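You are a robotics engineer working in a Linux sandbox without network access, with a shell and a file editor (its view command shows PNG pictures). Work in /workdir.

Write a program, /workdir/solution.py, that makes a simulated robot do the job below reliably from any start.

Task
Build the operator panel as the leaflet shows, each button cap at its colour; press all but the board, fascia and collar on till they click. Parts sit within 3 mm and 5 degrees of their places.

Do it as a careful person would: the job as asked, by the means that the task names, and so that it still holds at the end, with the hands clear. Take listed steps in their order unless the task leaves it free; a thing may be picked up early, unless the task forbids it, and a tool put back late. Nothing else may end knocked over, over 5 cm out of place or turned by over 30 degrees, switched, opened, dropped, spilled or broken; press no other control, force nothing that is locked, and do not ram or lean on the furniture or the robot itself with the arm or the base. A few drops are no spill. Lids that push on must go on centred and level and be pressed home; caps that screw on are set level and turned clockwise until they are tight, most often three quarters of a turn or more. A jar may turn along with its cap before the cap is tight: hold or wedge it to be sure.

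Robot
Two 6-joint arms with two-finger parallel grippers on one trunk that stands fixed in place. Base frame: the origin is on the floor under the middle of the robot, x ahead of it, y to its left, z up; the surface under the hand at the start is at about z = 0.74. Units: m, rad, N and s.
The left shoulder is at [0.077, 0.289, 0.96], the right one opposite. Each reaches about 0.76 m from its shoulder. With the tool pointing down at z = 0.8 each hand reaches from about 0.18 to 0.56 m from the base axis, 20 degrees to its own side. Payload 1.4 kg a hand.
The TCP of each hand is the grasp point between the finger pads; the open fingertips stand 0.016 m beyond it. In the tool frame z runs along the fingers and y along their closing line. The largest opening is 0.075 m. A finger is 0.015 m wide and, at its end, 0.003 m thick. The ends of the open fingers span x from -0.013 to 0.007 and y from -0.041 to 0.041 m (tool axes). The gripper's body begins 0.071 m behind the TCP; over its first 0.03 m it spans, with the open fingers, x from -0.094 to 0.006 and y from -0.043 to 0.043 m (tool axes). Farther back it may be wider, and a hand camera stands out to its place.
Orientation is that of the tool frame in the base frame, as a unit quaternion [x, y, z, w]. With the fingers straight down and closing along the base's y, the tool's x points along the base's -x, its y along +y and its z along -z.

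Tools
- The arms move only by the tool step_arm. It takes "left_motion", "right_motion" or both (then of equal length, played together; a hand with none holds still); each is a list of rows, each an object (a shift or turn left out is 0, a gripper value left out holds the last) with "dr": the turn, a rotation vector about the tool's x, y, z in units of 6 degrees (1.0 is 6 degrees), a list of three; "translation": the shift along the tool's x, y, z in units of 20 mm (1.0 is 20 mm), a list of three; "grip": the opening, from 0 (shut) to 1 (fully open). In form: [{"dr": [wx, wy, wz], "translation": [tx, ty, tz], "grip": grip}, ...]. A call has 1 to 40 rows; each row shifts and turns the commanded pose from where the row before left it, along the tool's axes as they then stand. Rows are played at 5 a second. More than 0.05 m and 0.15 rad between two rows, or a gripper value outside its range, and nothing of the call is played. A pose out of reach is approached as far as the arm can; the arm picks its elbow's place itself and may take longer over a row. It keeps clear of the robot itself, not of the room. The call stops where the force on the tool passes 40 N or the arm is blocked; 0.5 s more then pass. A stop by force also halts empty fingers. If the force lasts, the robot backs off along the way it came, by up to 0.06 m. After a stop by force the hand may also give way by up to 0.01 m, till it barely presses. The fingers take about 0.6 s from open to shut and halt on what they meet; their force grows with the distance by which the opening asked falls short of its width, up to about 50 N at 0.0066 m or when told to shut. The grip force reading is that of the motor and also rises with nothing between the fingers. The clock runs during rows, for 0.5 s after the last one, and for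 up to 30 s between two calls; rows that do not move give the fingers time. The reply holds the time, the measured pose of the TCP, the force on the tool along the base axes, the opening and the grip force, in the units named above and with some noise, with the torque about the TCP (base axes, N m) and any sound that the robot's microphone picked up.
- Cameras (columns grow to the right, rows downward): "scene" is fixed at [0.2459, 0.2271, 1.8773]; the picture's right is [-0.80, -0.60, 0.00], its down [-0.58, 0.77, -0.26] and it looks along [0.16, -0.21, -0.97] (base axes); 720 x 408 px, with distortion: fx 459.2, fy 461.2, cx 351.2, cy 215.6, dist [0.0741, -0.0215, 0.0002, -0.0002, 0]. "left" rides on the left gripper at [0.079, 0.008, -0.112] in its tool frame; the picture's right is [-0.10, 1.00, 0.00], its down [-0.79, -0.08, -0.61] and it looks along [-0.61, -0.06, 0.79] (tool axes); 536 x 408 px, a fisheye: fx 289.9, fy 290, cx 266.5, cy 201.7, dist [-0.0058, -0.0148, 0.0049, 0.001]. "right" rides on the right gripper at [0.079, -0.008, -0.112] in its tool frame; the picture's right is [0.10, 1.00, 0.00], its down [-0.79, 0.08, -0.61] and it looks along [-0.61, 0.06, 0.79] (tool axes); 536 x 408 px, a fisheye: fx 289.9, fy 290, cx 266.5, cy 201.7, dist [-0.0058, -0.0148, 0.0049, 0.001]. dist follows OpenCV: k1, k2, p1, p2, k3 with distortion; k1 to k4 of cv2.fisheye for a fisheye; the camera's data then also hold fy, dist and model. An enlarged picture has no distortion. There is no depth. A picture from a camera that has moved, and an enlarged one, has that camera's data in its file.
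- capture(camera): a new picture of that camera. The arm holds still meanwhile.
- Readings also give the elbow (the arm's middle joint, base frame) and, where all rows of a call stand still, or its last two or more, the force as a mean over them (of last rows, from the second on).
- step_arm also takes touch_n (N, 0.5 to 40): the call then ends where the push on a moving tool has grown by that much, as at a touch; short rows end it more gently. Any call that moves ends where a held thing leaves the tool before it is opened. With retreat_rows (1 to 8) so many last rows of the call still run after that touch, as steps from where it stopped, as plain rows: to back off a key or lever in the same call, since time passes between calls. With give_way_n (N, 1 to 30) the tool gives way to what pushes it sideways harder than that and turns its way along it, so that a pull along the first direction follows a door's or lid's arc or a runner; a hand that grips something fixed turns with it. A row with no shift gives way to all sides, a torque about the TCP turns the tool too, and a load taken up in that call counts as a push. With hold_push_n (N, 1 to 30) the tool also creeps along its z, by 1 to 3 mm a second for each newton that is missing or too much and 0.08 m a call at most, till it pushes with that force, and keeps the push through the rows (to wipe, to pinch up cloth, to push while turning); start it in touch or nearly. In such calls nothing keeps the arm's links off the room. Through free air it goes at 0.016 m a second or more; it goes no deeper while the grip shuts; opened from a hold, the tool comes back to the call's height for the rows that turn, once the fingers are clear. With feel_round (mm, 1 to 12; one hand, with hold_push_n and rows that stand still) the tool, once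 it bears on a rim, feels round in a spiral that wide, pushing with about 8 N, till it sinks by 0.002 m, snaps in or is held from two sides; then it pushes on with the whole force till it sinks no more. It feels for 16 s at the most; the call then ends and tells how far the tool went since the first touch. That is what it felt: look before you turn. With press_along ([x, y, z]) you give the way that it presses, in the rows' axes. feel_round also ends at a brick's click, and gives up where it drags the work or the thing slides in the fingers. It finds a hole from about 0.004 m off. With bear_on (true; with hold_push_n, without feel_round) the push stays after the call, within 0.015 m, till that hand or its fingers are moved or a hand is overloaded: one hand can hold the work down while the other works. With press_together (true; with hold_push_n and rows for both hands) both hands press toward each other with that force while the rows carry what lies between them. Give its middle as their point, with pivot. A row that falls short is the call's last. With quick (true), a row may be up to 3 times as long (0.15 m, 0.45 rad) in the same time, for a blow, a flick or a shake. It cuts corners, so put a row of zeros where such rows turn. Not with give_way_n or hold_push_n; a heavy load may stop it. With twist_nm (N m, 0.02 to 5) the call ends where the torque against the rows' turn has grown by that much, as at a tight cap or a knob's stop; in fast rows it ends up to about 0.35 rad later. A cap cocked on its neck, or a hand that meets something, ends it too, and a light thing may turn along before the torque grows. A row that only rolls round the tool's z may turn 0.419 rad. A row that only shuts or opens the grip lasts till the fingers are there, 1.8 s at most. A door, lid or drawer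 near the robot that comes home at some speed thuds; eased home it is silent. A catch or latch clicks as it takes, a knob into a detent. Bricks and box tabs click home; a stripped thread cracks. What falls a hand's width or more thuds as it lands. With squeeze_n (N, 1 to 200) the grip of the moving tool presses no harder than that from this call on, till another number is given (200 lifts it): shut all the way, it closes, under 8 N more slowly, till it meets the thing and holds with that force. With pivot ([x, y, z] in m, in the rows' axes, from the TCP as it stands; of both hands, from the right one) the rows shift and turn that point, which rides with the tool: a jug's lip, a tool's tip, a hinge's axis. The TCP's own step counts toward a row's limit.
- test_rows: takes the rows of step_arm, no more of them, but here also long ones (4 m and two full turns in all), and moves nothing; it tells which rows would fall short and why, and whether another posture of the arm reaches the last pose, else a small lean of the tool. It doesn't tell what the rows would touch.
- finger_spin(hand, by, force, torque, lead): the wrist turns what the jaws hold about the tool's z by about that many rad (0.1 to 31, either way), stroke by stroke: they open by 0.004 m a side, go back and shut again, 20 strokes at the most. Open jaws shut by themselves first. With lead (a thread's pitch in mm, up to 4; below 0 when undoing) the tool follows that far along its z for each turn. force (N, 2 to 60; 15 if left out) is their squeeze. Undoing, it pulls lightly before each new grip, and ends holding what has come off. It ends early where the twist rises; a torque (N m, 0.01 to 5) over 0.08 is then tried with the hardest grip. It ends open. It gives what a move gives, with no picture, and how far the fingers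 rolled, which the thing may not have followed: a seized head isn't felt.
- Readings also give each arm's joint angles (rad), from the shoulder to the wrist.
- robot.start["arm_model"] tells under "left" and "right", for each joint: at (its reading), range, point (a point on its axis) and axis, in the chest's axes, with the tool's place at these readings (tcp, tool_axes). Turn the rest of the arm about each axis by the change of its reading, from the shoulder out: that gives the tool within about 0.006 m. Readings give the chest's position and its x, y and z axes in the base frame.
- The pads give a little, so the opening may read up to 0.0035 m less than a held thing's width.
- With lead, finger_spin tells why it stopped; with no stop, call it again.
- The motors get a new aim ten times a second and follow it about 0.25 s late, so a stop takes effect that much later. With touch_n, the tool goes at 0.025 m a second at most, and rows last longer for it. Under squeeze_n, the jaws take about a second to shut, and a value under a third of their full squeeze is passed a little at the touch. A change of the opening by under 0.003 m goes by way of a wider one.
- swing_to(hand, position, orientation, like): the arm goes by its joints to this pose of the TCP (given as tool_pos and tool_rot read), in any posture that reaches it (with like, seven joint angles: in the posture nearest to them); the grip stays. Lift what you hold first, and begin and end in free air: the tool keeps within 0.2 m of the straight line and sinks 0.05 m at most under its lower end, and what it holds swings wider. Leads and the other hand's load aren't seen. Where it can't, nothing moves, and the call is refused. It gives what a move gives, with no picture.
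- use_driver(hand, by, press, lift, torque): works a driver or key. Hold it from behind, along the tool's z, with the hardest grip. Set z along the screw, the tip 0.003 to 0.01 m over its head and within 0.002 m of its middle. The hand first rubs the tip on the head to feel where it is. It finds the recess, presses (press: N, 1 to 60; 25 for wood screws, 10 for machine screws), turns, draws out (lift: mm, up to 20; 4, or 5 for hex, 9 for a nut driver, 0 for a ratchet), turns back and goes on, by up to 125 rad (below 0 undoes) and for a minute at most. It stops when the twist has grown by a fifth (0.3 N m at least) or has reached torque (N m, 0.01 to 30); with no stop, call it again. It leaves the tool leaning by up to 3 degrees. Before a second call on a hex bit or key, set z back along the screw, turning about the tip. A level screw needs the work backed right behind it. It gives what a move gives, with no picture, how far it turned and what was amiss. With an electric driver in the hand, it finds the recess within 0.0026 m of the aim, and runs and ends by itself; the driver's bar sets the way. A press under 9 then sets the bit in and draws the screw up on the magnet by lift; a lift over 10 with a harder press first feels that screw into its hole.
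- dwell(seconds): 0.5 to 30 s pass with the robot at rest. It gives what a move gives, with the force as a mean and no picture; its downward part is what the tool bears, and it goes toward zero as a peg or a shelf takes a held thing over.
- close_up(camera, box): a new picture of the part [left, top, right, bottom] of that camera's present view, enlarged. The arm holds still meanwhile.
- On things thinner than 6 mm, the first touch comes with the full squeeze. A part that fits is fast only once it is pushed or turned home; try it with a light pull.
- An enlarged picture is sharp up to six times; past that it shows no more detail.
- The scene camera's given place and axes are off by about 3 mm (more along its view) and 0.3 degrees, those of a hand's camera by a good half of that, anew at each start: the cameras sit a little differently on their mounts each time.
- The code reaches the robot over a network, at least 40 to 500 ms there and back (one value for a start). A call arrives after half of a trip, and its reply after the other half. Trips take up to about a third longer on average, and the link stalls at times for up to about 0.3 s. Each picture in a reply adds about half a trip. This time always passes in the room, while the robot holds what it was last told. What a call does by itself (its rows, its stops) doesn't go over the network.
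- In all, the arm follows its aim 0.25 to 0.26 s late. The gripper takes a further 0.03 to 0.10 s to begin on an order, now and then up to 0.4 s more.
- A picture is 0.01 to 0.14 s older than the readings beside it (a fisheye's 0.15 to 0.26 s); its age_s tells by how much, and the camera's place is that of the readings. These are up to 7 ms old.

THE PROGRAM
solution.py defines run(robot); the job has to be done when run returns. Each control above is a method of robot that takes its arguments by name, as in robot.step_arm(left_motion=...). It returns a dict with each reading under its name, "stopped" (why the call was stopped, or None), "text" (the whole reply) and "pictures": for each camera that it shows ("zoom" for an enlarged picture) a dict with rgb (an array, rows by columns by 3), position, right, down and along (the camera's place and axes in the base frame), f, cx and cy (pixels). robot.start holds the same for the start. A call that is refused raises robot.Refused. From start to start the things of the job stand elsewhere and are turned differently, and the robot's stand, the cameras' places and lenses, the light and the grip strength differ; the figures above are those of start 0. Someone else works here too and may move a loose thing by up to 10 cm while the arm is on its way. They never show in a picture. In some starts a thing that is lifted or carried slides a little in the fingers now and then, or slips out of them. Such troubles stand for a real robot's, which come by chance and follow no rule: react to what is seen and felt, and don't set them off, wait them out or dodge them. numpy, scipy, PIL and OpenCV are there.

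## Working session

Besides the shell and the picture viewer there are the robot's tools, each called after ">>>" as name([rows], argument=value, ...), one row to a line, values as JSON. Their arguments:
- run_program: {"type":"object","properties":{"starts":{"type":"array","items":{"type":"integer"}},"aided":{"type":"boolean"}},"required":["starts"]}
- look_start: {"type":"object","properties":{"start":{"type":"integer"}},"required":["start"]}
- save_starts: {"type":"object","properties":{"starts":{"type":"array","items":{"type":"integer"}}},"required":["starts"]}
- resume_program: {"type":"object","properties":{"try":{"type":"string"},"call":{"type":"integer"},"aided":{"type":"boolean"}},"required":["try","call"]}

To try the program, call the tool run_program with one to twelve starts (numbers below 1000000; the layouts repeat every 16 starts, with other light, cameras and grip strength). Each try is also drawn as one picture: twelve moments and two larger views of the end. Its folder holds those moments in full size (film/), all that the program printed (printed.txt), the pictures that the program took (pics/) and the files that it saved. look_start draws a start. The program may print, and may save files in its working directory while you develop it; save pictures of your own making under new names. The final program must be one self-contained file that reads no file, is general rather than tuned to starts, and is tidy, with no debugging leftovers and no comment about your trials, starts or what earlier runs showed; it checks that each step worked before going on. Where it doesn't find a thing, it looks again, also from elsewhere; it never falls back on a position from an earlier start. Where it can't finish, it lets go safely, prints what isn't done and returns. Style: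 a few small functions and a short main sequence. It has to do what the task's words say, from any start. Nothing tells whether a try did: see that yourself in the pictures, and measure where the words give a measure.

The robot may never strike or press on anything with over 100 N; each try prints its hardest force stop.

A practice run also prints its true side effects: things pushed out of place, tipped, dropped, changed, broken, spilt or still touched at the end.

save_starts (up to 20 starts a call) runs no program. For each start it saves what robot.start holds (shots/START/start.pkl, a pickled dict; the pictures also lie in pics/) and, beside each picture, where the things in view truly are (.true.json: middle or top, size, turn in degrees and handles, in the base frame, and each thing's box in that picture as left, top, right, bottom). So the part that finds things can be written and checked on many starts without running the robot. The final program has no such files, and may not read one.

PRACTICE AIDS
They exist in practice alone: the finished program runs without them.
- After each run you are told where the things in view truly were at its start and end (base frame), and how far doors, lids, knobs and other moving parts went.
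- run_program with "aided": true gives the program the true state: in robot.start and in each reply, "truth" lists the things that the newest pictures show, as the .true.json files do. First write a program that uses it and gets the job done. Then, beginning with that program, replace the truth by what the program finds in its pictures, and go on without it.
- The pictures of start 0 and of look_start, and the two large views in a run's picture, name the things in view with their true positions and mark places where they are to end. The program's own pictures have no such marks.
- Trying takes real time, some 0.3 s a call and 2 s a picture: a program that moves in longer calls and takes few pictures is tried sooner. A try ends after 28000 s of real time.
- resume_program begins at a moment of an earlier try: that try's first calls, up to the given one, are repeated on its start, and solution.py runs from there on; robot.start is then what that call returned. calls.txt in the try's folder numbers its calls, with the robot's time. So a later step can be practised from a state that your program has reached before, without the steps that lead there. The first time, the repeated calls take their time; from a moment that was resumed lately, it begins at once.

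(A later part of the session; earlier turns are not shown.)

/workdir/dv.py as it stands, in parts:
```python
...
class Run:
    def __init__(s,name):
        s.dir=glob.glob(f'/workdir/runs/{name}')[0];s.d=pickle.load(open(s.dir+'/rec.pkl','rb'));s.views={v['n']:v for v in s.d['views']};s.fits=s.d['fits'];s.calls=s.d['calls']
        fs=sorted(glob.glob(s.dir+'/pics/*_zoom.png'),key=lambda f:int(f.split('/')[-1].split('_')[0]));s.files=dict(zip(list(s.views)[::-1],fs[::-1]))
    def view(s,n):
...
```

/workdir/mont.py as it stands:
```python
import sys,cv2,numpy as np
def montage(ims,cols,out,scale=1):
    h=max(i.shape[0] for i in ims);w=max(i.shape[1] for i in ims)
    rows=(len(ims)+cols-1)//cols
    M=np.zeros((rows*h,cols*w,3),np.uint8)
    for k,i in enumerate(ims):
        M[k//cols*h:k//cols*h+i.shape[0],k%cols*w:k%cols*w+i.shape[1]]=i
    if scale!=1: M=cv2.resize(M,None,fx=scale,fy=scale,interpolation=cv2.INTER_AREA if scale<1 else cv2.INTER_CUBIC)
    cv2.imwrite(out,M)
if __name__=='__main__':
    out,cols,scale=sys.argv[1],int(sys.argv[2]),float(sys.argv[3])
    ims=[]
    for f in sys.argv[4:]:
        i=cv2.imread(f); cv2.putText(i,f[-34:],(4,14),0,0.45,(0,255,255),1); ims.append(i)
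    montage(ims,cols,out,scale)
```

>>> run_program(starts=[200,201,202,203,204,205,206,207,208,209,210,211])

```text
start 200: the program ran to its end; ended at 1296 s after 737 calls; force stops 0; side effects: none; picture: runs/042_start200/film.png
truly, at the start (base frame, m): green circuit board middle [0.513, 0.364, 0.767], turned -105.0 degrees; black fascia middle [0.491, -0.269, 0.747], turned -111.0 degrees; yellow collar middle [0.312, -0.177, 0.744], turned 31.0 degrees; orange relay middle [0.35, 0.417, 0.749], turned -89.0 degrees; orange relay middle [0.378, 0.467, 0.749], turned 134.0 degrees; blue screen middle [0.245, 0.463, 0.747], turned 38.0 degrees; grey push rivet middle [0.247, 0.269, 0.753], turned 40.0 degrees; grey push rivet middle [0.237, -0.147, 0.753], turned 103.0 degrees; grey push rivet middle [0.311, 0.092, 0.753], turned 159.0 degrees; grey push rivet middle [0.425, -0.08, 0.753], turned -134.0 degrees; white glass window middle [0.344, 0.313, 0.747], turned 29.0 degrees; green button cap middle [0.339, -0.269, 0.748], turned -174.0 degrees; blue button cap middle [0.213, -0.364, 0.748], turned 6.0 degrees; white button cap middle [0.349, -0.069, 0.748], turned -163.0 degrees; orange button cap middle [0.234, -0.21, 0.748], turned -77.0 degrees; yellow button cap middle [0.275, -0.292, 0.748], turned -84.0 degrees
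truly, at the end (base frame, m): green circuit board middle [0.415, 0.101, 0.779], turned -90.0 degrees; black fascia middle [0.415, 0.1, 0.781], turned -90.0 degrees; yellow collar middle [0.433, 0.026, 0.792], turned 58.0 degrees; orange relay middle [0.396, 0.148, 0.768], turned -90.0 degrees; orange relay middle [0.396, 0.056, 0.768], turned 91.0 degrees; blue screen middle [0.437, 0.113, 0.77], turned -90.0 degrees; grey push rivet middle [0.352, 0.208, 0.786], turned 65.0 degrees; grey push rivet middle [0.352, -0.008, 0.786], turned 102.0 degrees; grey push rivet middle [0.478, 0.208, 0.786], turned -168.0 degrees; grey push rivet middle [0.478, -0.008, 0.786], turned -132.0 degrees; white glass window middle [0.437, 0.112, 0.79], turned -90.0 degrees; green button cap middle [0.368, 0.03, 0.797], turned -134.0 degrees; blue button cap middle [0.368, 0.142, 0.797], turned 162.0 degrees; white button cap middle [0.368, 0.114, 0.797], turned -140.0 degrees; orange button cap middle [0.368, 0.086, 0.797], turned -68.0 degrees; yellow button cap middle [0.368, 0.058, 0.797], turned -33.0 degrees
the relay is not where it was; looking again
the rivet has slipped out of the fingers; looking again
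The panel is built.

start 201: the program ran to its end; ended at 1192 s after 760 calls; force stops 0; side effects: none; picture: runs/042_start201/film.png
truly, at the start (base frame, m): green circuit board middle [0.656, 0.435, 0.767], turned -16.0 degrees; black fascia middle [0.575, -0.276, 0.747], turned -92.0 degrees; yellow collar middle [0.356, -0.241, 0.744], turned -127.0 degrees; orange relay middle [0.507, 0.216, 0.749], turned -152.0 degrees; orange relay middle [0.472, 0.305, 0.749], turned -109.0 degrees; blue screen middle [0.379, 0.158, 0.747], turned -179.0 degrees; grey push rivet middle [0.407, 0.276, 0.753], turned -140.0 degrees; grey push rivet middle [0.411, 0.232, 0.753], turned 36.0 degrees; grey push rivet middle [0.544, 0.299, 0.753], turned 95.0 degrees; grey push rivet middle [0.514, -0.115, 0.753], turned 173.0 degrees; white glass window middle [0.47, 0.404, 0.747], turned 109.0 degrees; green button cap middle [0.46, -0.197, 0.748], turned -126.0 degrees; blue button cap middle [0.415, -0.365, 0.748], turned 123.0 degrees; white button cap middle [0.422, -0.099, 0.748], turned -74.0 degrees; orange button cap middle [0.421, -0.263, 0.748], turned 34.0 degrees; yellow button cap middle [0.406, -0.328, 0.748], turned 94.0 degrees
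truly, at the end (base frame, m): green circuit board middle [0.516, 0.05, 0.779], turned -90.0 degrees; black fascia middle [0.515, 0.05, 0.781], turned -90.0 degrees; yellow collar middle [0.533, -0.026, 0.792], turned -108.0 degrees; orange relay middle [0.496, 0.098, 0.768], turned -90.0 degrees; orange relay middle [0.497, 0.006, 0.767], turned -90.0 degrees; blue screen middle [0.537, 0.062, 0.77], turned -90.0 degrees; grey push rivet middle [0.452, -0.058, 0.786], turned -178.0 degrees; grey push rivet middle [0.452, 0.158, 0.786], turned 16.0 degrees; grey push rivet middle [0.578, 0.158, 0.786], turned 85.0 degrees; grey push rivet middle [0.578, -0.058, 0.786], turned -180.0 degrees; white glass window middle [0.537, 0.062, 0.79], turned 90.0 degrees; green button cap middle [0.469, -0.02, 0.797], turned -91.0 degrees; blue button cap middle [0.468, 0.092, 0.797], turned -172.0 degrees; white button cap middle [0.468, 0.064, 0.797], turned -55.0 degrees; orange button cap middle [0.469, 0.036, 0.797], turned 91.0 degrees; yellow button cap middle [0.469, 0.008, 0.797], turned 138.0 degrees
the relay is not where it was; looking again
The panel is built.

start 202: the program ran to its end; ended at 1148 s after 736 calls; force stops 0; side effects: none; picture: runs/042_start202/film.png
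truly, at the start (base frame, m): green circuit board middle [0.686, 0.407, 0.767], turned -103.0 degrees; black fascia middle [0.566, -0.165, 0.747], turned -81.0 degrees; yellow collar middle [0.338, -0.337, 0.744], turned -48.0 degrees; orange relay middle [0.502, 0.546, 0.749], turned -162.0 degrees; orange relay middle [0.36, 0.175, 0.749], turned 104.0 degrees; blue screen middle [0.436, 0.429, 0.747], turned 65.0 degrees; grey push rivet middle [0.563, -0.005, 0.753], turned 100.0 degrees; grey push rivet middle [0.597, 0.088, 0.753], turned -67.0 degrees; grey push rivet middle [0.319, 0.283, 0.753], turned 4.0 degrees; grey push rivet middle [0.278, 0.292, 0.753], turned 113.0 degrees; white glass window middle [0.304, 0.462, 0.747], turned -104.0 degrees; green button cap middle [0.317, -0.128, 0.748], turned -96.0 degrees; blue button cap middle [0.419, -0.288, 0.748], turned -92.0 degrees; white button cap middle [0.384, -0.012, 0.748], turned -20.0 degrees; orange button cap middle [0.326, 0.018, 0.748], turned -17.0 degrees; yellow button cap middle [0.413, -0.106, 0.748], turned -130.0 degrees
truly, at the end (base frame, m): green circuit board middle [0.465, 0.15, 0.779], turned -90.0 degrees; black fascia middle [0.465, 0.149, 0.781], turned -90.0 degrees; yellow collar middle [0.483, 0.076, 0.792], turned -14.0 degrees; orange relay middle [0.446, 0.106, 0.768], turned 90.0 degrees; orange relay middle [0.446, 0.198, 0.768], turned 91.0 degrees; blue screen middle [0.487, 0.162, 0.77], turned -90.0 degrees; grey push rivet middle [0.402, 0.042, 0.786], turned 120.0 degrees; grey push rivet middle [0.528, 0.042, 0.786], turned -72.0 degrees; grey push rivet middle [0.402, 0.258, 0.786], turned 1.0 degrees; grey push rivet middle [0.528, 0.258, 0.786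], turned 122.0 degrees; white glass window middle [0.487, 0.161, 0.79], turned 90.0 degrees; green button cap middle [0.418, 0.08, 0.797], turned -68.0 degrees; blue button cap middle [0.418, 0.192, 0.797], turned -36.0 degrees; white button cap middle [0.418, 0.164, 0.797], turned 12.0 degrees; orange button cap middle [0.418, 0.136, 0.797], turned -8.0 degrees; yellow button cap middle [0.418, 0.108, 0.797], turned -104.0 degrees
The panel is built.

start 203: the program ran to its end; ended at 1167 s after 756 calls; force stops 0; side effects: none; picture: runs/042_start203/film.png
truly, at the start (base frame, m): green circuit board middle [0.559, 0.249, 0.767], turned -93.0 degrees; black fascia middle [0.572, -0.422, 0.747], turned -77.0 degrees; yellow collar middle [0.338, -0.465, 0.744], turned 6.0 degrees; orange relay middle [0.396, 0.059, 0.749], turned 41.0 degrees; orange relay middle [0.362, 0.162, 0.749], turned 180.0 degrees; blue screen middle [0.303, 0.204, 0.747], turned -96.0 degrees; grey push rivet middle [0.437, 0.201, 0.753], turned 102.0 degrees; grey push rivet middle [0.353, 0.118, 0.753], turned 27.0 degrees; grey push rivet middle [0.42, -0.22, 0.753], turned -32.0 degrees; grey push rivet middle [0.396, 0.238, 0.753], turned -95.0 degrees; white glass window middle [0.38, 0.361, 0.747], turned 75.0 degrees; green button cap middle [0.527, -0.238, 0.748], turned 169.0 degrees; blue button cap middle [0.403, -0.315, 0.748], turned 70.0 degrees; white button cap middle [0.386, -0.132, 0.748], turned 106.0 degrees; orange button cap middle [0.432, -0.271, 0.748], turned -171.0 degrees; yellow button cap middle [0.361, -0.338, 0.748], turned -107.0 degrees
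truly, at the end (base frame, m): green circuit board middle [0.515, 0.001, 0.779], turned -90.0 degrees; black fascia middle [0.514, 0.0, 0.781], turned -90.0 degrees; yellow collar middle [0.533, -0.075, 0.792], turned 73.0 degrees; orange relay middle [0.496, -0.044, 0.767], turned 90.0 degrees; orange relay middle [0.495, 0.048, 0.768], turned 90.0 degrees; blue screen middle [0.537, 0.013, 0.77], turned -90.0 degrees; grey push rivet middle [0.452, 0.108, 0.786], turned 93.0 degrees; grey push rivet middle [0.578, -0.108, 0.786], turned -2.0 degrees; grey push rivet middle [0.452, -0.108, 0.786], turned -16.0 degrees; grey push rivet middle [0.578, 0.108, 0.786], turned -98.0 degrees; white glass window middle [0.536, 0.012, 0.79], turned -90.0 degrees; green button cap middle [0.468, -0.07, 0.797], turned -107.0 degrees; blue button cap middle [0.468, 0.042, 0.797], turned 123.0 degrees; white button cap middle [0.468, 0.014, 0.797], turned 123.0 degrees; orange button cap middle [0.468, -0.014, 0.797], turned -110.0 degrees; yellow button cap middle [0.468, -0.042, 0.797], turned -66.0 degrees
the fascia is not where it was; looking again
the right arm was stopped in row 12 (right hand): the held thing left the tool; the commanded pose is now the measured one; looking again
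The panel is built.

start 204: the program ran to its end; ended at 1149 s after 712 calls; force stops 0; side effects: none; picture: runs/042_start204/film.png
truly, at the start (base frame, m): green circuit board middle [0.497, 0.564, 0.767], turned -93.0 degrees; black fascia middle [0.559, -0.163, 0.747], turned -117.0 degrees; yellow collar middle [0.284, -0.112, 0.744], turned 99.0 degrees; orange relay middle [0.594, 0.268, 0.749], turned -96.0 degrees; orange relay middle [0.261, 0.136, 0.749], turned 76.0 degrees; blue screen middle [0.539, 0.352, 0.747], turned 22.0 degrees; grey push rivet middle [0.351, 0.436, 0.753], turned -124.0 degrees; grey push rivet middle [0.344, -0.153, 0.753], turned 141.0 degrees; grey push rivet middle [0.267, 0.294, 0.753], turned -157.0 degrees; grey push rivet middle [0.361, 0.157, 0.753], turned 123.0 degrees; white glass window middle [0.377, 0.354, 0.747], turned 7.0 degrees; green button cap middle [0.389, -0.167, 0.748], turned -139.0 degrees; blue button cap middle [0.535, -0.345, 0.748], turned 54.0 degrees; white button cap middle [0.296, 0.014, 0.748], turned -60.0 degrees; orange button cap middle [0.306, -0.183, 0.748], turned -112.0 degrees; yellow button cap middle [0.37, -0.285, 0.748], turned 47.0 degrees
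truly, at the end (base frame, m): green circuit board middle [0.465, 0.15, 0.779], turned -90.0 degrees; black fascia middle [0.465, 0.15, 0.781], turned -90.0 degrees; yellow collar middle [0.483, 0.075, 0.792], turned 134.0 degrees; orange relay middle [0.446, 0.106, 0.768], turned -90.0 degrees; orange relay middle [0.446, 0.198, 0.768], turned 90.0 degrees; blue screen middle [0.487, 0.162, 0.77], turned -90.0 degrees; grey push rivet middle [0.528, 0.258, 0.786], turned -156.0 degrees; grey push rivet middle [0.402, 0.042, 0.786], turned 151.0 degrees; grey push rivet middle [0.402, 0.258, 0.786], turned -179.0 degrees; grey push rivet middle [0.528, 0.042, 0.786], turned 114.0 degrees; white glass window middle [0.487, 0.162, 0.79], turned -90.0 degrees; green button cap middle [0.418, 0.08, 0.797], turned -123.0 degrees; blue button cap middle [0.418, 0.192, 0.797], turned 119.0 degrees; white button cap middle [0.418, 0.164, 0.797], turned -71.0 degrees; orange button cap middle [0.418, 0.136, 0.797], turned -75.0 degrees; yellow button cap middle [0.418, 0.108, 0.797], turned 97.0 degrees
The panel is built.

start 205: the program ran to its end; ended at 1418 s after 911 calls; force stops 0; side effects: none; picture: runs/042_start205/film.png
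truly, at the start (base frame, m): green circuit board middle [0.741, 0.467, 0.767], turned -60.0 degrees; black fascia middle [0.688, -0.14, 0.747], turned 74.0 degrees; yellow collar middle [0.417, 0.167, 0.744], turned -162.0 degrees; orange relay middle [0.52, 0.364, 0.749], turned -72.0 degrees; orange relay middle [0.466, 0.517, 0.749], turned -82.0 degrees; blue screen middle [0.512, 0.434, 0.747], turned 89.0 degrees; grey push rivet middle [0.477, 0.273, 0.753], turned 111.0 degrees; grey push rivet middle [0.416, -0.061, 0.753], turned -84.0 degrees; grey push rivet middle [0.577, 0.346, 0.753], turned -159.0 degrees; grey push rivet middle [0.461, 0.022, 0.753], turned 162.0 degrees; white glass window middle [0.426, 0.388, 0.747], turned 102.0 degrees; green button cap middle [0.546, -0.271, 0.748], turned 108.0 degrees; blue button cap middle [0.437, -0.314, 0.748], turned -35.0 degrees; white button cap middle [0.505, -0.02, 0.748], turned 103.0 degrees; orange button cap middle [0.526, -0.149, 0.748], turned 108.0 degrees; yellow button cap middle [0.45, -0.14, 0.748], turned -87.0 degrees
truly, at the end (base frame, m): green circuit board middle [0.615, 0.15, 0.779], turned -90.0 degrees; black fascia middle [0.615, 0.149, 0.781], turned -90.0 degrees; yellow collar middle [0.634, 0.075, 0.792], turned -152.0 degrees; orange relay middle [0.596, 0.106, 0.768], turned -90.0 degrees; orange relay middle [0.596, 0.198, 0.768], turned -90.0 degrees; blue screen middle [0.637, 0.162, 0.77], turned 90.0 degrees; grey push rivet middle [0.678, 0.042, 0.786], turned 93.0 degrees; grey push rivet middle [0.552, 0.258, 0.786], turned -35.0 degrees; grey push rivet middle [0.552, 0.042, 0.786], turned 170.0 degrees; grey push rivet middle [0.678, 0.258, 0.786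], turned -171.0 degrees; white glass window middle [0.637, 0.161, 0.79], turned -90.0 degrees; green button cap middle [0.568, 0.08, 0.797], turned 164.0 degrees; blue button cap middle [0.568, 0.192, 0.797], turned -28.0 degrees; white button cap middle [0.568, 0.164, 0.797], turned 104.0 degrees; orange button cap middle [0.568, 0.136, 0.797], turned 68.0 degrees; yellow button cap middle [0.568, 0.108, 0.797], turned -51.0 degrees
the knob is not where it was; looking again
The panel is built.

start 206: the program ran to its end; ended at 1043 s after 710 calls; force stops 0; side effects: none; picture: runs/042_start206/film.png
truly, at the start (base frame, m): green circuit board middle [0.524, 0.503, 0.767], turned -94.0 degrees; black fascia middle [0.608, -0.093, 0.747], turned -64.0 degrees; yellow collar middle [0.306, -0.194, 0.744], turned -23.0 degrees; orange relay middle [0.339, 0.501, 0.749], turned -97.0 degrees; orange relay middle [0.298, 0.479, 0.749], turned -72.0 degrees; blue screen middle [0.364, 0.568, 0.747], turned -152.0 degrees; grey push rivet middle [0.362, 0.104, 0.753], turned 27.0 degrees; grey push rivet middle [0.601, 0.118, 0.753], turned 49.0 degrees; grey push rivet middle [0.541, 0.365, 0.753], turned 97.0 degrees; grey push rivet middle [0.27, 0.146, 0.753], turned -160.0 degrees; white glass window middle [0.371, 0.392, 0.747], turned 67.0 degrees; green button cap middle [0.398, -0.13, 0.748], turned -116.0 degrees; blue button cap middle [0.287, -0.101, 0.748], turned -142.0 degrees; white button cap middle [0.418, 0.044, 0.748], turned 144.0 degrees; orange button cap middle [0.329, -0.025, 0.748], turned -69.0 degrees; yellow button cap middle [0.286, -0.051, 0.748], turned -46.0 degrees
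truly, at the end (base frame, m): green circuit board middle [0.465, 0.201, 0.779], turned -90.0 degrees; black fascia middle [0.465, 0.2, 0.781], turned -90.0 degrees; yellow collar middle [0.484, 0.126, 0.792], turned 15.0 degrees; orange relay middle [0.446, 0.249, 0.768], turned -89.0 degrees; orange relay middle [0.447, 0.157, 0.768], turned -89.0 degrees; blue screen middle [0.487, 0.213, 0.77], turned 90.0 degrees; grey push rivet middle [0.402, 0.308, 0.786], turned 70.0 degrees; grey push rivet middle [0.528, 0.308, 0.786], turned 60.0 degrees; grey push rivet middle [0.402, 0.092, 0.786], turned 69.0 degrees; grey push rivet middle [0.528, 0.092, 0.786], turned -160.0 degrees; white glass window middle [0.487, 0.212, 0.79], turned -90.0 degrees; green button cap middle [0.419, 0.131, 0.797], turned -111.0 degrees; blue button cap middle [0.418, 0.243, 0.797], turned -142.0 degrees; white button cap middle [0.418, 0.215, 0.797], turned 172.0 degrees; orange button cap middle [0.418, 0.187, 0.797], turned -69.0 degrees; yellow button cap middle [0.419, 0.159, 0.797], turned -13.0 degrees
The panel is built.

start 207: the program ran to its end; ended at 1325 s after 792 calls; force stops 0; side effects: none; picture: runs/042_start207/film.png
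truly, at the start (base frame, m): green circuit board middle [0.626, 0.365, 0.767], turned -90.0 degrees; black fascia middle [0.602, -0.244, 0.747], turned -10.0 degrees; yellow collar middle [0.385, -0.026, 0.744], turned -68.0 degrees; orange relay middle [0.503, 0.476, 0.749], turned 72.0 degrees; orange relay middle [0.316, 0.081, 0.749], turned 1.0 degrees; blue screen middle [0.348, 0.278, 0.747], turned -89.0 degrees; grey push rivet middle [0.409, 0.159, 0.753], turned -95.0 degrees; grey push rivet middle [0.366, 0.357, 0.753], turned 37.0 degrees; grey push rivet middle [0.389, 0.202, 0.753], turned -79.0 degrees; grey push rivet middle [0.313, -0.033, 0.753], turned 20.0 degrees; white glass window middle [0.471, 0.317, 0.747], turned -10.0 degrees; green button cap middle [0.443, -0.196, 0.748], turned -62.0 degrees; blue button cap middle [0.35, -0.309, 0.748], turned -60.0 degrees; white button cap middle [0.542, -0.068, 0.748], turned -55.0 degrees; orange button cap middle [0.361, -0.171, 0.748], turned -76.0 degrees; yellow button cap middle [0.414, -0.324, 0.748], turned 87.0 degrees
truly, at the end (base frame, m): green circuit board middle [0.516, 0.1, 0.779], turned -90.0 degrees; black fascia middle [0.515, 0.099, 0.781], turned -90.0 degrees; yellow collar middle [0.534, 0.025, 0.792], turned -46.0 degrees; orange relay middle [0.497, 0.056, 0.768], turned 90.0 degrees; orange relay middle [0.497, 0.148, 0.768], turned 90.0 degrees; blue screen middle [0.538, 0.112, 0.77], turned -90.0 degrees; grey push rivet middle [0.578, 0.208, 0.786], turned -85.0 degrees; grey push rivet middle [0.452, 0.208, 0.786], turned 19.0 degrees; grey push rivet middle [0.578, -0.008, 0.786], turned -112.0 degrees; grey push rivet middle [0.452, -0.008, 0.786],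 turned 20.0 degrees; white glass window middle [0.537, 0.111, 0.79], turned -90.0 degrees; green button cap middle [0.469, 0.17, 0.797], turned -16.0 degrees; blue button cap middle [0.469, 0.142, 0.797], turned -12.0 degrees; white button cap middle [0.469, 0.114, 0.797], turned -26.0 degrees; orange button cap middle [0.469, 0.086, 0.797], turned -49.0 degrees; yellow button cap middle [0.469, 0.058, 0.797], turned 155.0 degrees
The panel is built.

start 208: the program ran to its end; ended at 1311 s after 749 calls; force stops 0; side effects: none; picture: runs/042_start208/film.png
truly, at the start (base frame, m): green circuit board middle [0.572, 0.305, 0.767], turned -86.0 degrees; black fascia middle [0.682, -0.297, 0.747], turned -10.0 degrees; yellow collar middle [0.337, -0.311, 0.744], turned -74.0 degrees; orange relay middle [0.636, 0.043, 0.749], turned 2.0 degrees; orange relay middle [0.401, -0.071, 0.749], turned -82.0 degrees; blue screen middle [0.34, 0.269, 0.747], turned -92.0 degrees; grey push rivet middle [0.343, 0.184, 0.753], turned 140.0 degrees; grey push rivet middle [0.642, -0.003, 0.753], turned -161.0 degrees; grey push rivet middle [0.651, -0.111, 0.753], turned 70.0 degrees; grey push rivet middle [0.654, -0.054, 0.753], turned -81.0 degrees; white glass window middle [0.49, 0.48, 0.747], turned 129.0 degrees; green button cap middle [0.365, -0.219, 0.748], turned 29.0 degrees; blue button cap middle [0.435, -0.343, 0.748], turned 114.0 degrees; white button cap middle [0.349, -0.099, 0.748], turned -49.0 degrees; orange button cap middle [0.395, -0.131, 0.748], turned -43.0 degrees; yellow button cap middle [0.516, -0.372, 0.748], turned -79.0 degrees
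truly, at the end (base frame, m): green circuit board middle [0.516, 0.049, 0.779], turned -90.0 degrees; black fascia middle [0.516, 0.05, 0.781], turned -90.0 degrees; yellow collar middle [0.533, -0.025, 0.792], turned -36.0 degrees; orange relay middle [0.497, 0.097, 0.768], turned -90.0 degrees; blue screen middle [0.538, 0.061, 0.77], turned -90.0 degrees; grey push rivet middle [0.578, 0.157, 0.786], turned 147.0 degrees; grey push rivet middle [0.452, -0.058, 0.786], turned -165.0 degrees; grey push rivet middle [0.452, 0.158, 0.786], turned 97.0 degrees; grey push rivet middle [0.578, -0.059, 0.786], turned -76.0 degrees; white glass window middle [0.538, 0.062, 0.79], turned 90.0 degrees; green button cap middle [0.469, -0.021, 0.797], turned 41.0 degrees; blue button cap middle [0.469, 0.091, 0.797], turned -172.0 degrees; white button cap middle [0.469, 0.063, 0.797], turned -21.0 degrees; orange button cap middle [0.469, 0.035, 0.797], turned -4.0 degrees; yellow button cap middle [0.469, 0.007, 0.797], turned -29.0 degrees; green button cap middle [0.469, 0.119, 0.797], turned -34.0 degrees
the board is not where it was; looking again
The panel is built.

start 209: the program ran to its end; ended at 1322 s after 884 calls; force stops 0; side effects: none; picture: runs/042_start209/film.png
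truly, at the start (base frame, m): green circuit board middle [0.522, 0.459, 0.767], turned -92.0 degrees; black fascia middle [0.473, -0.215, 0.747], turned -89.0 degrees; yellow collar middle [0.246, -0.122, 0.744], turned 31.0 degrees; orange relay middle [0.422, 0.5, 0.749], turned -80.0 degrees; orange relay middle [0.558, 0.231, 0.749], turned -174.0 degrees; blue screen middle [0.363, 0.333, 0.747], turned -137.0 degrees; grey push rivet middle [0.209, 0.51, 0.753], turned 63.0 degrees; grey push rivet middle [0.305, 0.05, 0.753], turned -36.0 degrees; grey push rivet middle [0.295, 0.28, 0.753], turned 141.0 degrees; grey push rivet middle [0.22, -0.046, 0.753], turned 40.0 degrees; white glass window middle [0.234, 0.363, 0.747], turned 23.0 degrees; green button cap middle [0.345, -0.123, 0.748], turned -157.0 degrees; blue button cap middle [0.268, -0.301, 0.748], turned 11.0 degrees; white button cap middle [0.224, 0.011, 0.748], turned 4.0 degrees; orange button cap middle [0.304, -0.106, 0.748], turned 117.0 degrees; yellow button cap middle [0.347, -0.308, 0.748], turned 36.0 degrees
truly, at the end (base frame, m): green circuit board middle [0.415, 0.15, 0.779], turned -90.0 degrees; black fascia middle [0.415, 0.149, 0.781], turned -90.0 degrees; yellow collar middle [0.433, 0.075, 0.792], turned 76.0 degrees; orange relay middle [0.396, 0.106, 0.768], turned -90.0 degrees; orange relay middle [0.396, 0.198, 0.768], turned 90.0 degrees; blue screen middle [0.437, 0.162, 0.77], turned 90.0 degrees; grey push rivet middle [0.478, 0.042, 0.786], turned -13.0 degrees; grey push rivet middle [0.478, 0.258, 0.786], turned 1.0 degrees; grey push rivet middle [0.352, 0.042, 0.786], turned 101.0 degrees; grey push rivet middle [0.352, 0.258, 0.786], turned 85.0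 degrees; white glass window middle [0.437, 0.161, 0.79], turned -90.0 degrees; green button cap middle [0.368, 0.08, 0.797], turned -147.0 degrees; blue button cap middle [0.368, 0.192, 0.797], turned 25.0 degrees; white button cap middle [0.368, 0.164, 0.797], turned -28.0 degrees; orange button cap middle [0.368, 0.136, 0.797], turned 129.0 degrees; yellow button cap middle [0.368, 0.108, 0.797], turned 97.0 degrees
the board did not go into its place; looking again
the window is not where it was; looking again
The panel is built.

start 210: the program ran to its end; ended at 1578 s after 999 calls; force stops 1, the hardest at 40 N; side effects: none; picture: runs/042_start210/film.png
truly, at the start (base frame, m): green circuit board middle [0.676, 0.383, 0.767], turned -85.0 degrees; black fascia middle [0.633, -0.215, 0.747], turned -85.0 degrees; yellow collar middle [0.356, -0.143, 0.744], turned 174.0 degrees; orange relay middle [0.705, 0.183, 0.749], turned 35.0 degrees; orange relay middle [0.384, 0.199, 0.749], turned 119.0 degrees; blue screen middle [0.417, 0.421, 0.747], turned -179.0 degrees; grey push rivet middle [0.459, -0.08, 0.753], turned -63.0 degrees; grey push rivet middle [0.431, -0.181, 0.753], turned 128.0 degrees; grey push rivet middle [0.69, 0.022, 0.753], turned -2.0 degrees; grey push rivet middle [0.568, 0.229, 0.753], turned 88.0 degrees; white glass window middle [0.49, 0.307, 0.747], turned 35.0 degrees; green button cap middle [0.473, -0.306, 0.748], turned -100.0 degrees; blue button cap middle [0.571, -0.442, 0.748], turned 93.0 degrees; white button cap middle [0.416, -0.066, 0.748], turned 96.0 degrees; orange button cap middle [0.382, -0.213, 0.748], turned 32.0 degrees; yellow button cap middle [0.43, -0.281, 0.748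], turned -92.0 degrees
truly, at the end (base frame, m): green circuit board middle [0.565, 0.05, 0.779], turned -90.0 degrees; black fascia middle [0.565, 0.049, 0.781], turned -90.0 degrees; yellow collar middle [0.583, -0.025, 0.792], turned 169.0 degrees; orange relay middle [0.546, 0.006, 0.767], turned 90.0 degrees; orange relay middle [0.546, 0.098, 0.768], turned 90.0 degrees; blue screen middle [0.587, 0.062, 0.77], turned 90.0 degrees; grey push rivet middle [0.502, -0.058, 0.786], turned -71.0 degrees; grey push rivet middle [0.628, 0.157, 0.786], turned -178.0 degrees; grey push rivet middle [0.628, -0.059, 0.786], turned -30.0 degrees; grey push rivet middle [0.502, 0.158, 0.786], turned 89.0 degrees; white glass window middle [0.587, 0.061, 0.79], turned -90.0 degrees; green button cap middle [0.518, -0.02, 0.797], turned -73.0 degrees; blue button cap middle [0.518, 0.092, 0.797], turned 175.0 degrees; white button cap middle [0.518, 0.064, 0.797], turned 119.0 degrees; orange button cap middle [0.518, 0.036, 0.797], turned 70.0 degrees; yellow button cap middle [0.518, 0.008, 0.797], turned -34.0 degrees
the left arm was stopped in row 3 (left hand): the force on the tool passed its limit at 40 N (the readings are from after the stop); the commanded pose is now the measured one; looking again
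the right arm was stopped in row 19 (right hand): the held thing left the tool; the commanded pose is now the measured one; looking again
The panel is built.

start 211: the program ran to its end; ended at 1352 s after 811 calls; force stops 0; side effects: none; picture: runs/042_start211/film.png
truly, at the start (base frame, m): green circuit board middle [0.627, 0.417, 0.767], turned -159.0 degrees; black fascia middle [0.519, -0.226, 0.747], turned 82.0 degrees; yellow collar middle [0.275, -0.304, 0.744], turned 46.0 degrees; orange relay middle [0.604, 0.084, 0.749], turned 26.0 degrees; orange relay middle [0.281, 0.169, 0.749], turned -78.0 degrees; blue screen middle [0.459, 0.303, 0.747], turned -29.0 degrees; grey push rivet middle [0.406, 0.2, 0.753], turned 101.0 degrees; grey push rivet middle [0.281, 0.254, 0.753], turned -63.0 degrees; grey push rivet middle [0.267, 0.063, 0.753], turned -21.0 degrees; grey push rivet middle [0.628, 0.137, 0.753], turned -120.0 degrees; white glass window middle [0.434, 0.516, 0.747], turned 118.0 degrees; green button cap middle [0.369, -0.298, 0.748], turned -85.0 degrees; blue button cap middle [0.271, -0.414, 0.748], turned 60.0 degrees; white button cap middle [0.388, -0.155, 0.748], turned 11.0 degrees; orange button cap middle [0.328, -0.232, 0.748], turned 24.0 degrees; yellow button cap middle [0.41, -0.403, 0.748], turned 48.0 degrees
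truly, at the end (base frame, m): green circuit board middle [0.465, 0.05, 0.779], turned -90.0 degrees; black fascia middle [0.465, 0.05, 0.781], turned -90.0 degrees; yellow collar middle [0.484, -0.024, 0.792], turned 120.0 degrees; orange relay middle [0.446, 0.006, 0.767], turned 90.0 degrees; orange relay middle [0.446, 0.098, 0.768], turned -90.0 degrees; blue screen middle [0.487, 0.062, 0.77], turned -90.0 degrees; grey push rivet middle [0.528, 0.158, 0.786], turned 113.0 degrees; grey push rivet middle [0.402, -0.058, 0.786], turned -89.0 degrees; grey push rivet middle [0.402, 0.158, 0.786], turned 7.0 degrees; grey push rivet middle [0.528, -0.058, 0.786], turned -151.0 degrees; white glass window middle [0.487, 0.062, 0.79], turned -90.0 degrees; green button cap middle [0.418, -0.02, 0.797], turned -47.0 degrees; blue button cap middle [0.418, 0.092, 0.797], turned 173.0 degrees; white button cap middle [0.418, 0.064, 0.797], turned 26.0 degrees; orange button cap middle [0.418, 0.036, 0.797], turned 61.0 degrees; yellow button cap middle [0.418, 0.008, 0.797], turned 130.0 degrees
the rivet is not where it was; looking again
The panel is built.
```

```bash
cd /workdir && md5sum solution.py runs/042_start200/solution.py && ls runs/042_start200 runs/042_start200/film && python - <<'E'
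import cv2,glob
for f in sorted(glob.glob('runs/042_start200/film/*')): print(f,cv2.imread(f).shape if f.endswith(('png','jpg')) else '')
E
```

```text
1d63bf2b4afba69d44a73cb61e9acc39  solution.py
1d63bf2b4afba69d44a73cb61e9acc39  runs/042_start200/solution.py
runs/042_start200:
calls.txt
film
film.png
pics
printed.txt
solution.py

runs/042_start200/film:
00_0s.png
01_38s.png
02_83s.png
03_128s.png
04_206s.png
05_291s.png
06_450s.png
07_632s.png
08_779s.png
09_911s.png
10_1124s.png
11_1296s.png
runs/042_start200/film/00_0s.png (400, 640, 3)
runs/042_start200/film/01_38s.png (400, 640, 3)
runs/042_start200/film/02_83s.png (400, 640, 3)
runs/042_start200/film/03_128s.png (400, 640, 3)
runs/042_start200/film/04_206s.png (400, 640, 3)
runs/042_start200/film/05_291s.png (400, 640, 3)
runs/042_start200/film/06_450s.png (400, 640, 3)
runs/042_start200/film/07_632s.png (400, 640, 3)
runs/042_start200/film/08_779s.png (400, 640, 3)
runs/042_start200/film/09_911s.png (400, 640, 3)
runs/042_start200/film/10_1124s.png (400, 640, 3)
runs/042_start200/film/11_1296s.png (400, 640, 3)
```

View /workdir/runs/042_start210/film.png

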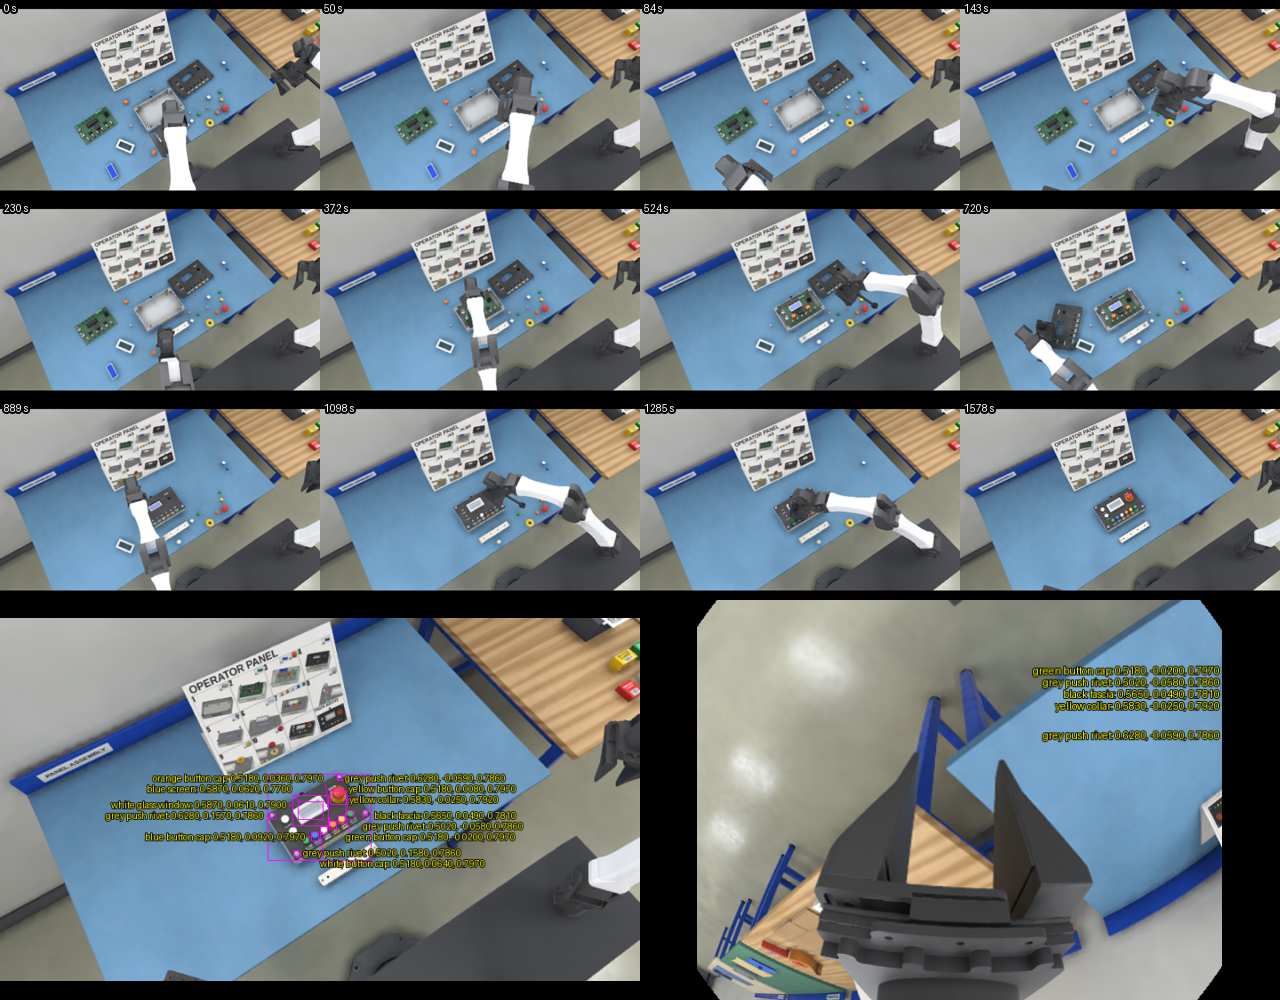

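```bash
cd /workdir && python - <<'E'
import cv2,glob,numpy as np
from mont import montage
A,B=[],[]
for s in range(200,212):
    d=f'runs/042_start{s}'
    im=cv2.imread(sorted(glob.glob(d+'/film/*'))[-1])
    hsv=cv2.cvtColor(im,cv2.COLOR_BGR2HSV);blue=((hsv[...,0]>95)&(hsv[...,0]<110)&(hsv[...,1]>70)&(hsv[...,2]>120)).astype(np.float32)
    red=(((hsv[...,0]<6)|(hsv[...,0]>174))&(hsv[...,1]>140)&(hsv[...,2]>90)).astype(np.float32)
    y,x=np.unravel_index((cv2.blur(red,(7,7))*cv2.blur(blue,(121,121))).argmax(),red.shape)
    c=cv2.resize(cv2.getRectSubPix(im,(190,150),(float(x-15),float(y+8))),None,fx=2,fy=2,interpolation=cv2.INTER_CUBIC);cv2.putText(c,str(s),(4,18),0,.6,(0,255,255),2);A.append(c)
    z=cv2.imread(max(glob.glob(d+'/pics/*_zoom.png'),key=lambda f:int(f.split('/')[-1].split('_')[0])));cv2.putText(z,str(s),(4,24),0,.9,(0,255,255),2);B.append(z)
montage(A,4,'v/a.png',1);montage(B,4,'v/b.png',.68)
E
```

```text
(no output)
```

View /workdir/v/a.png

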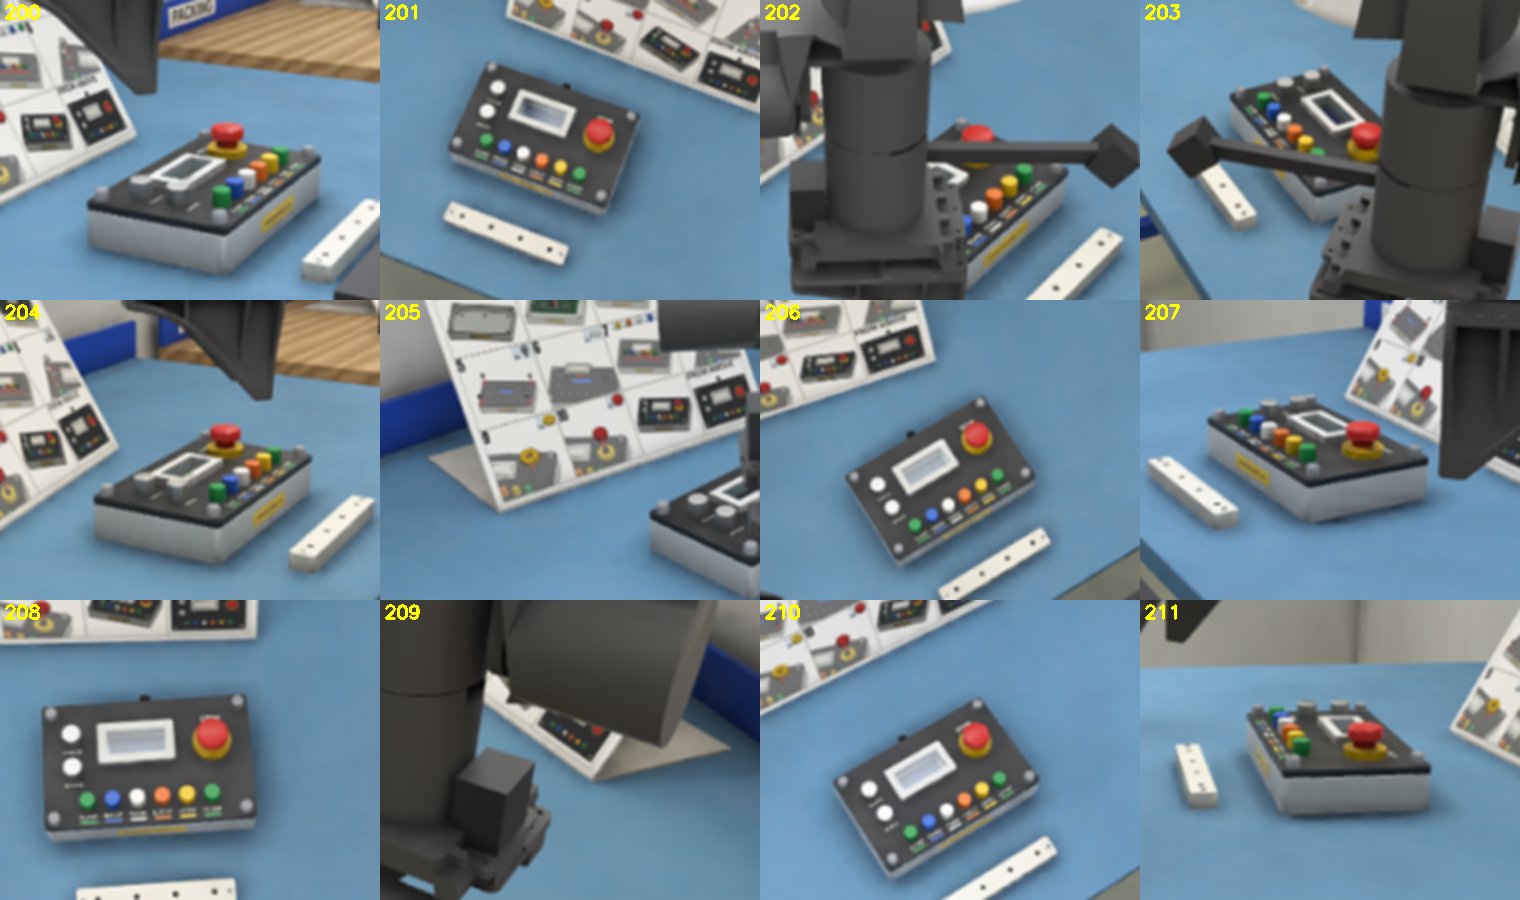

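View /workdir/v/b.png

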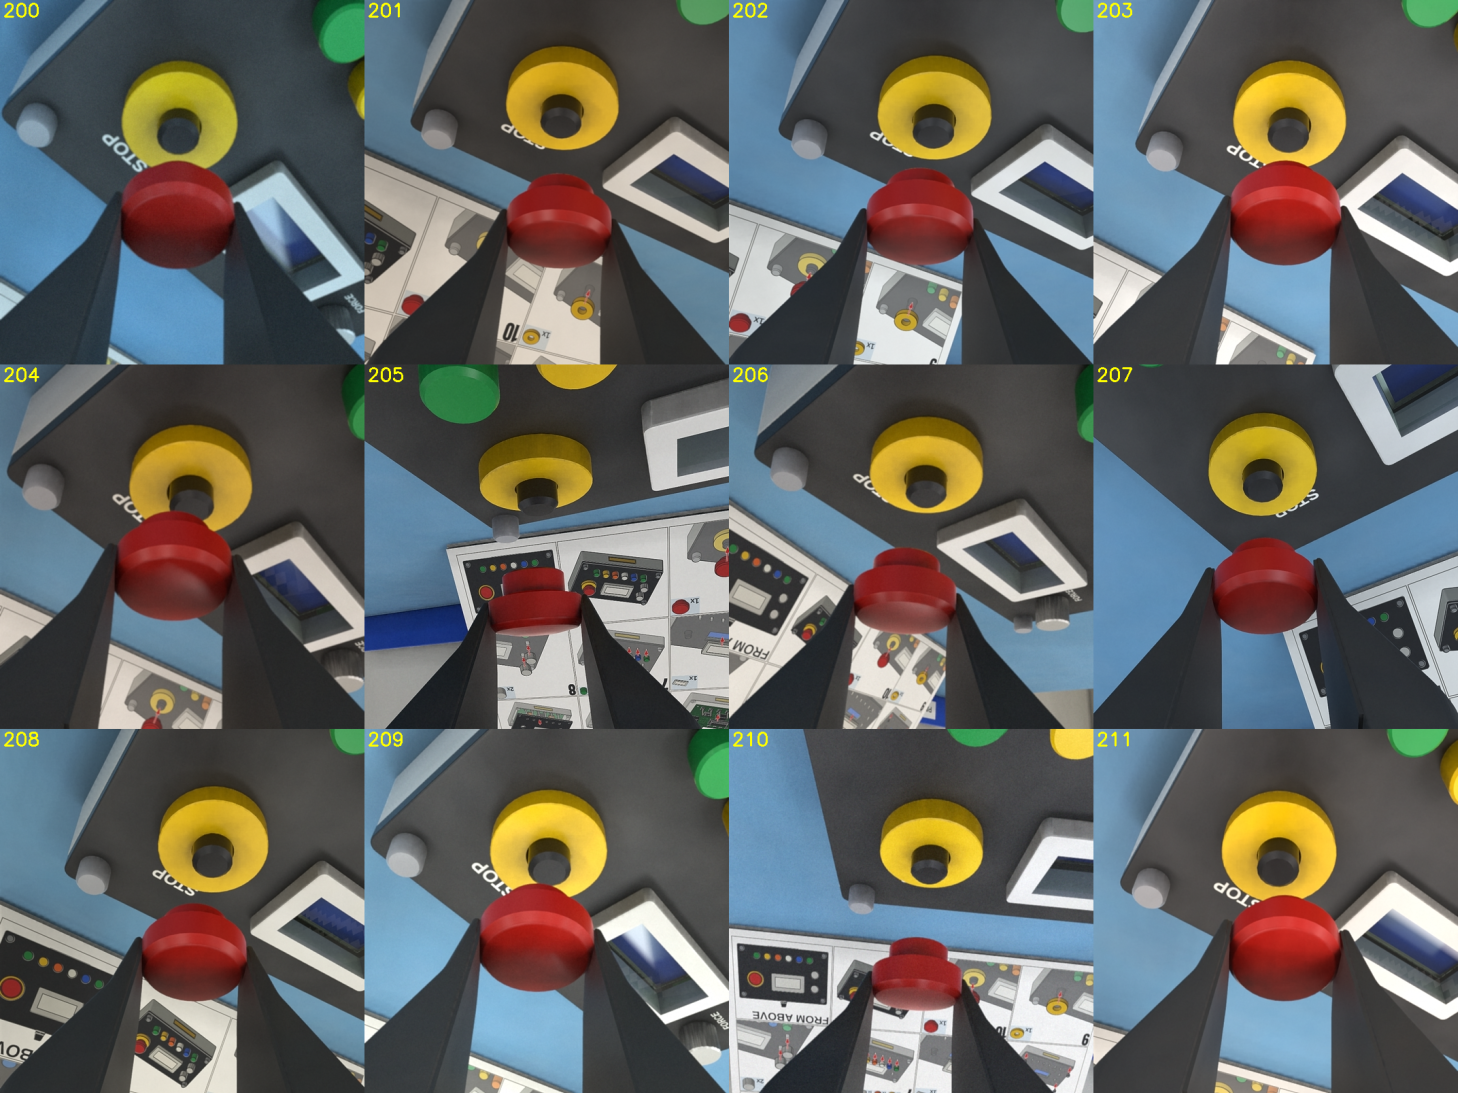

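```bash
cd /workdir && python - <<'E'
import cv2,glob,numpy as np
from mont import montage
A=[]
for s in (202,203,205,209):
    d=f'runs/042_start{s}'
    im=cv2.imread(d+'/film.png');h=im.shape[0]
    a=im[h-400:].copy();cv2.putText(a,str(s),(4,18),0,.7,(0,255,255),2);A.append(a)
cv2.imwrite('v/a.png',np.vstack(A))
E
ls runs/042_start210/pics | grep png | head -400 | tr '\n' ' ' | cut -c1-200; head -3 runs/042_start210/calls.txt; grep -v "step_arm$\|dwell$\|close_up$" runs/042_start210/calls.txt | head
```

```text
000_left.png 000_right.png 000_scene.png 002_left.png 004_right.png 009_zoom.png 013_zoom.png 016_zoom.png 020_zoom.png 023_zoom.png 027_zoom.png 030_zoom.png 034_zoom.png 038_zoom.png 041_zoom.png 04
1 1.6 s dwell
2 1.6 s capture
3 3.2 s dwell
2 1.6 s capture
4 3.3 s capture
```

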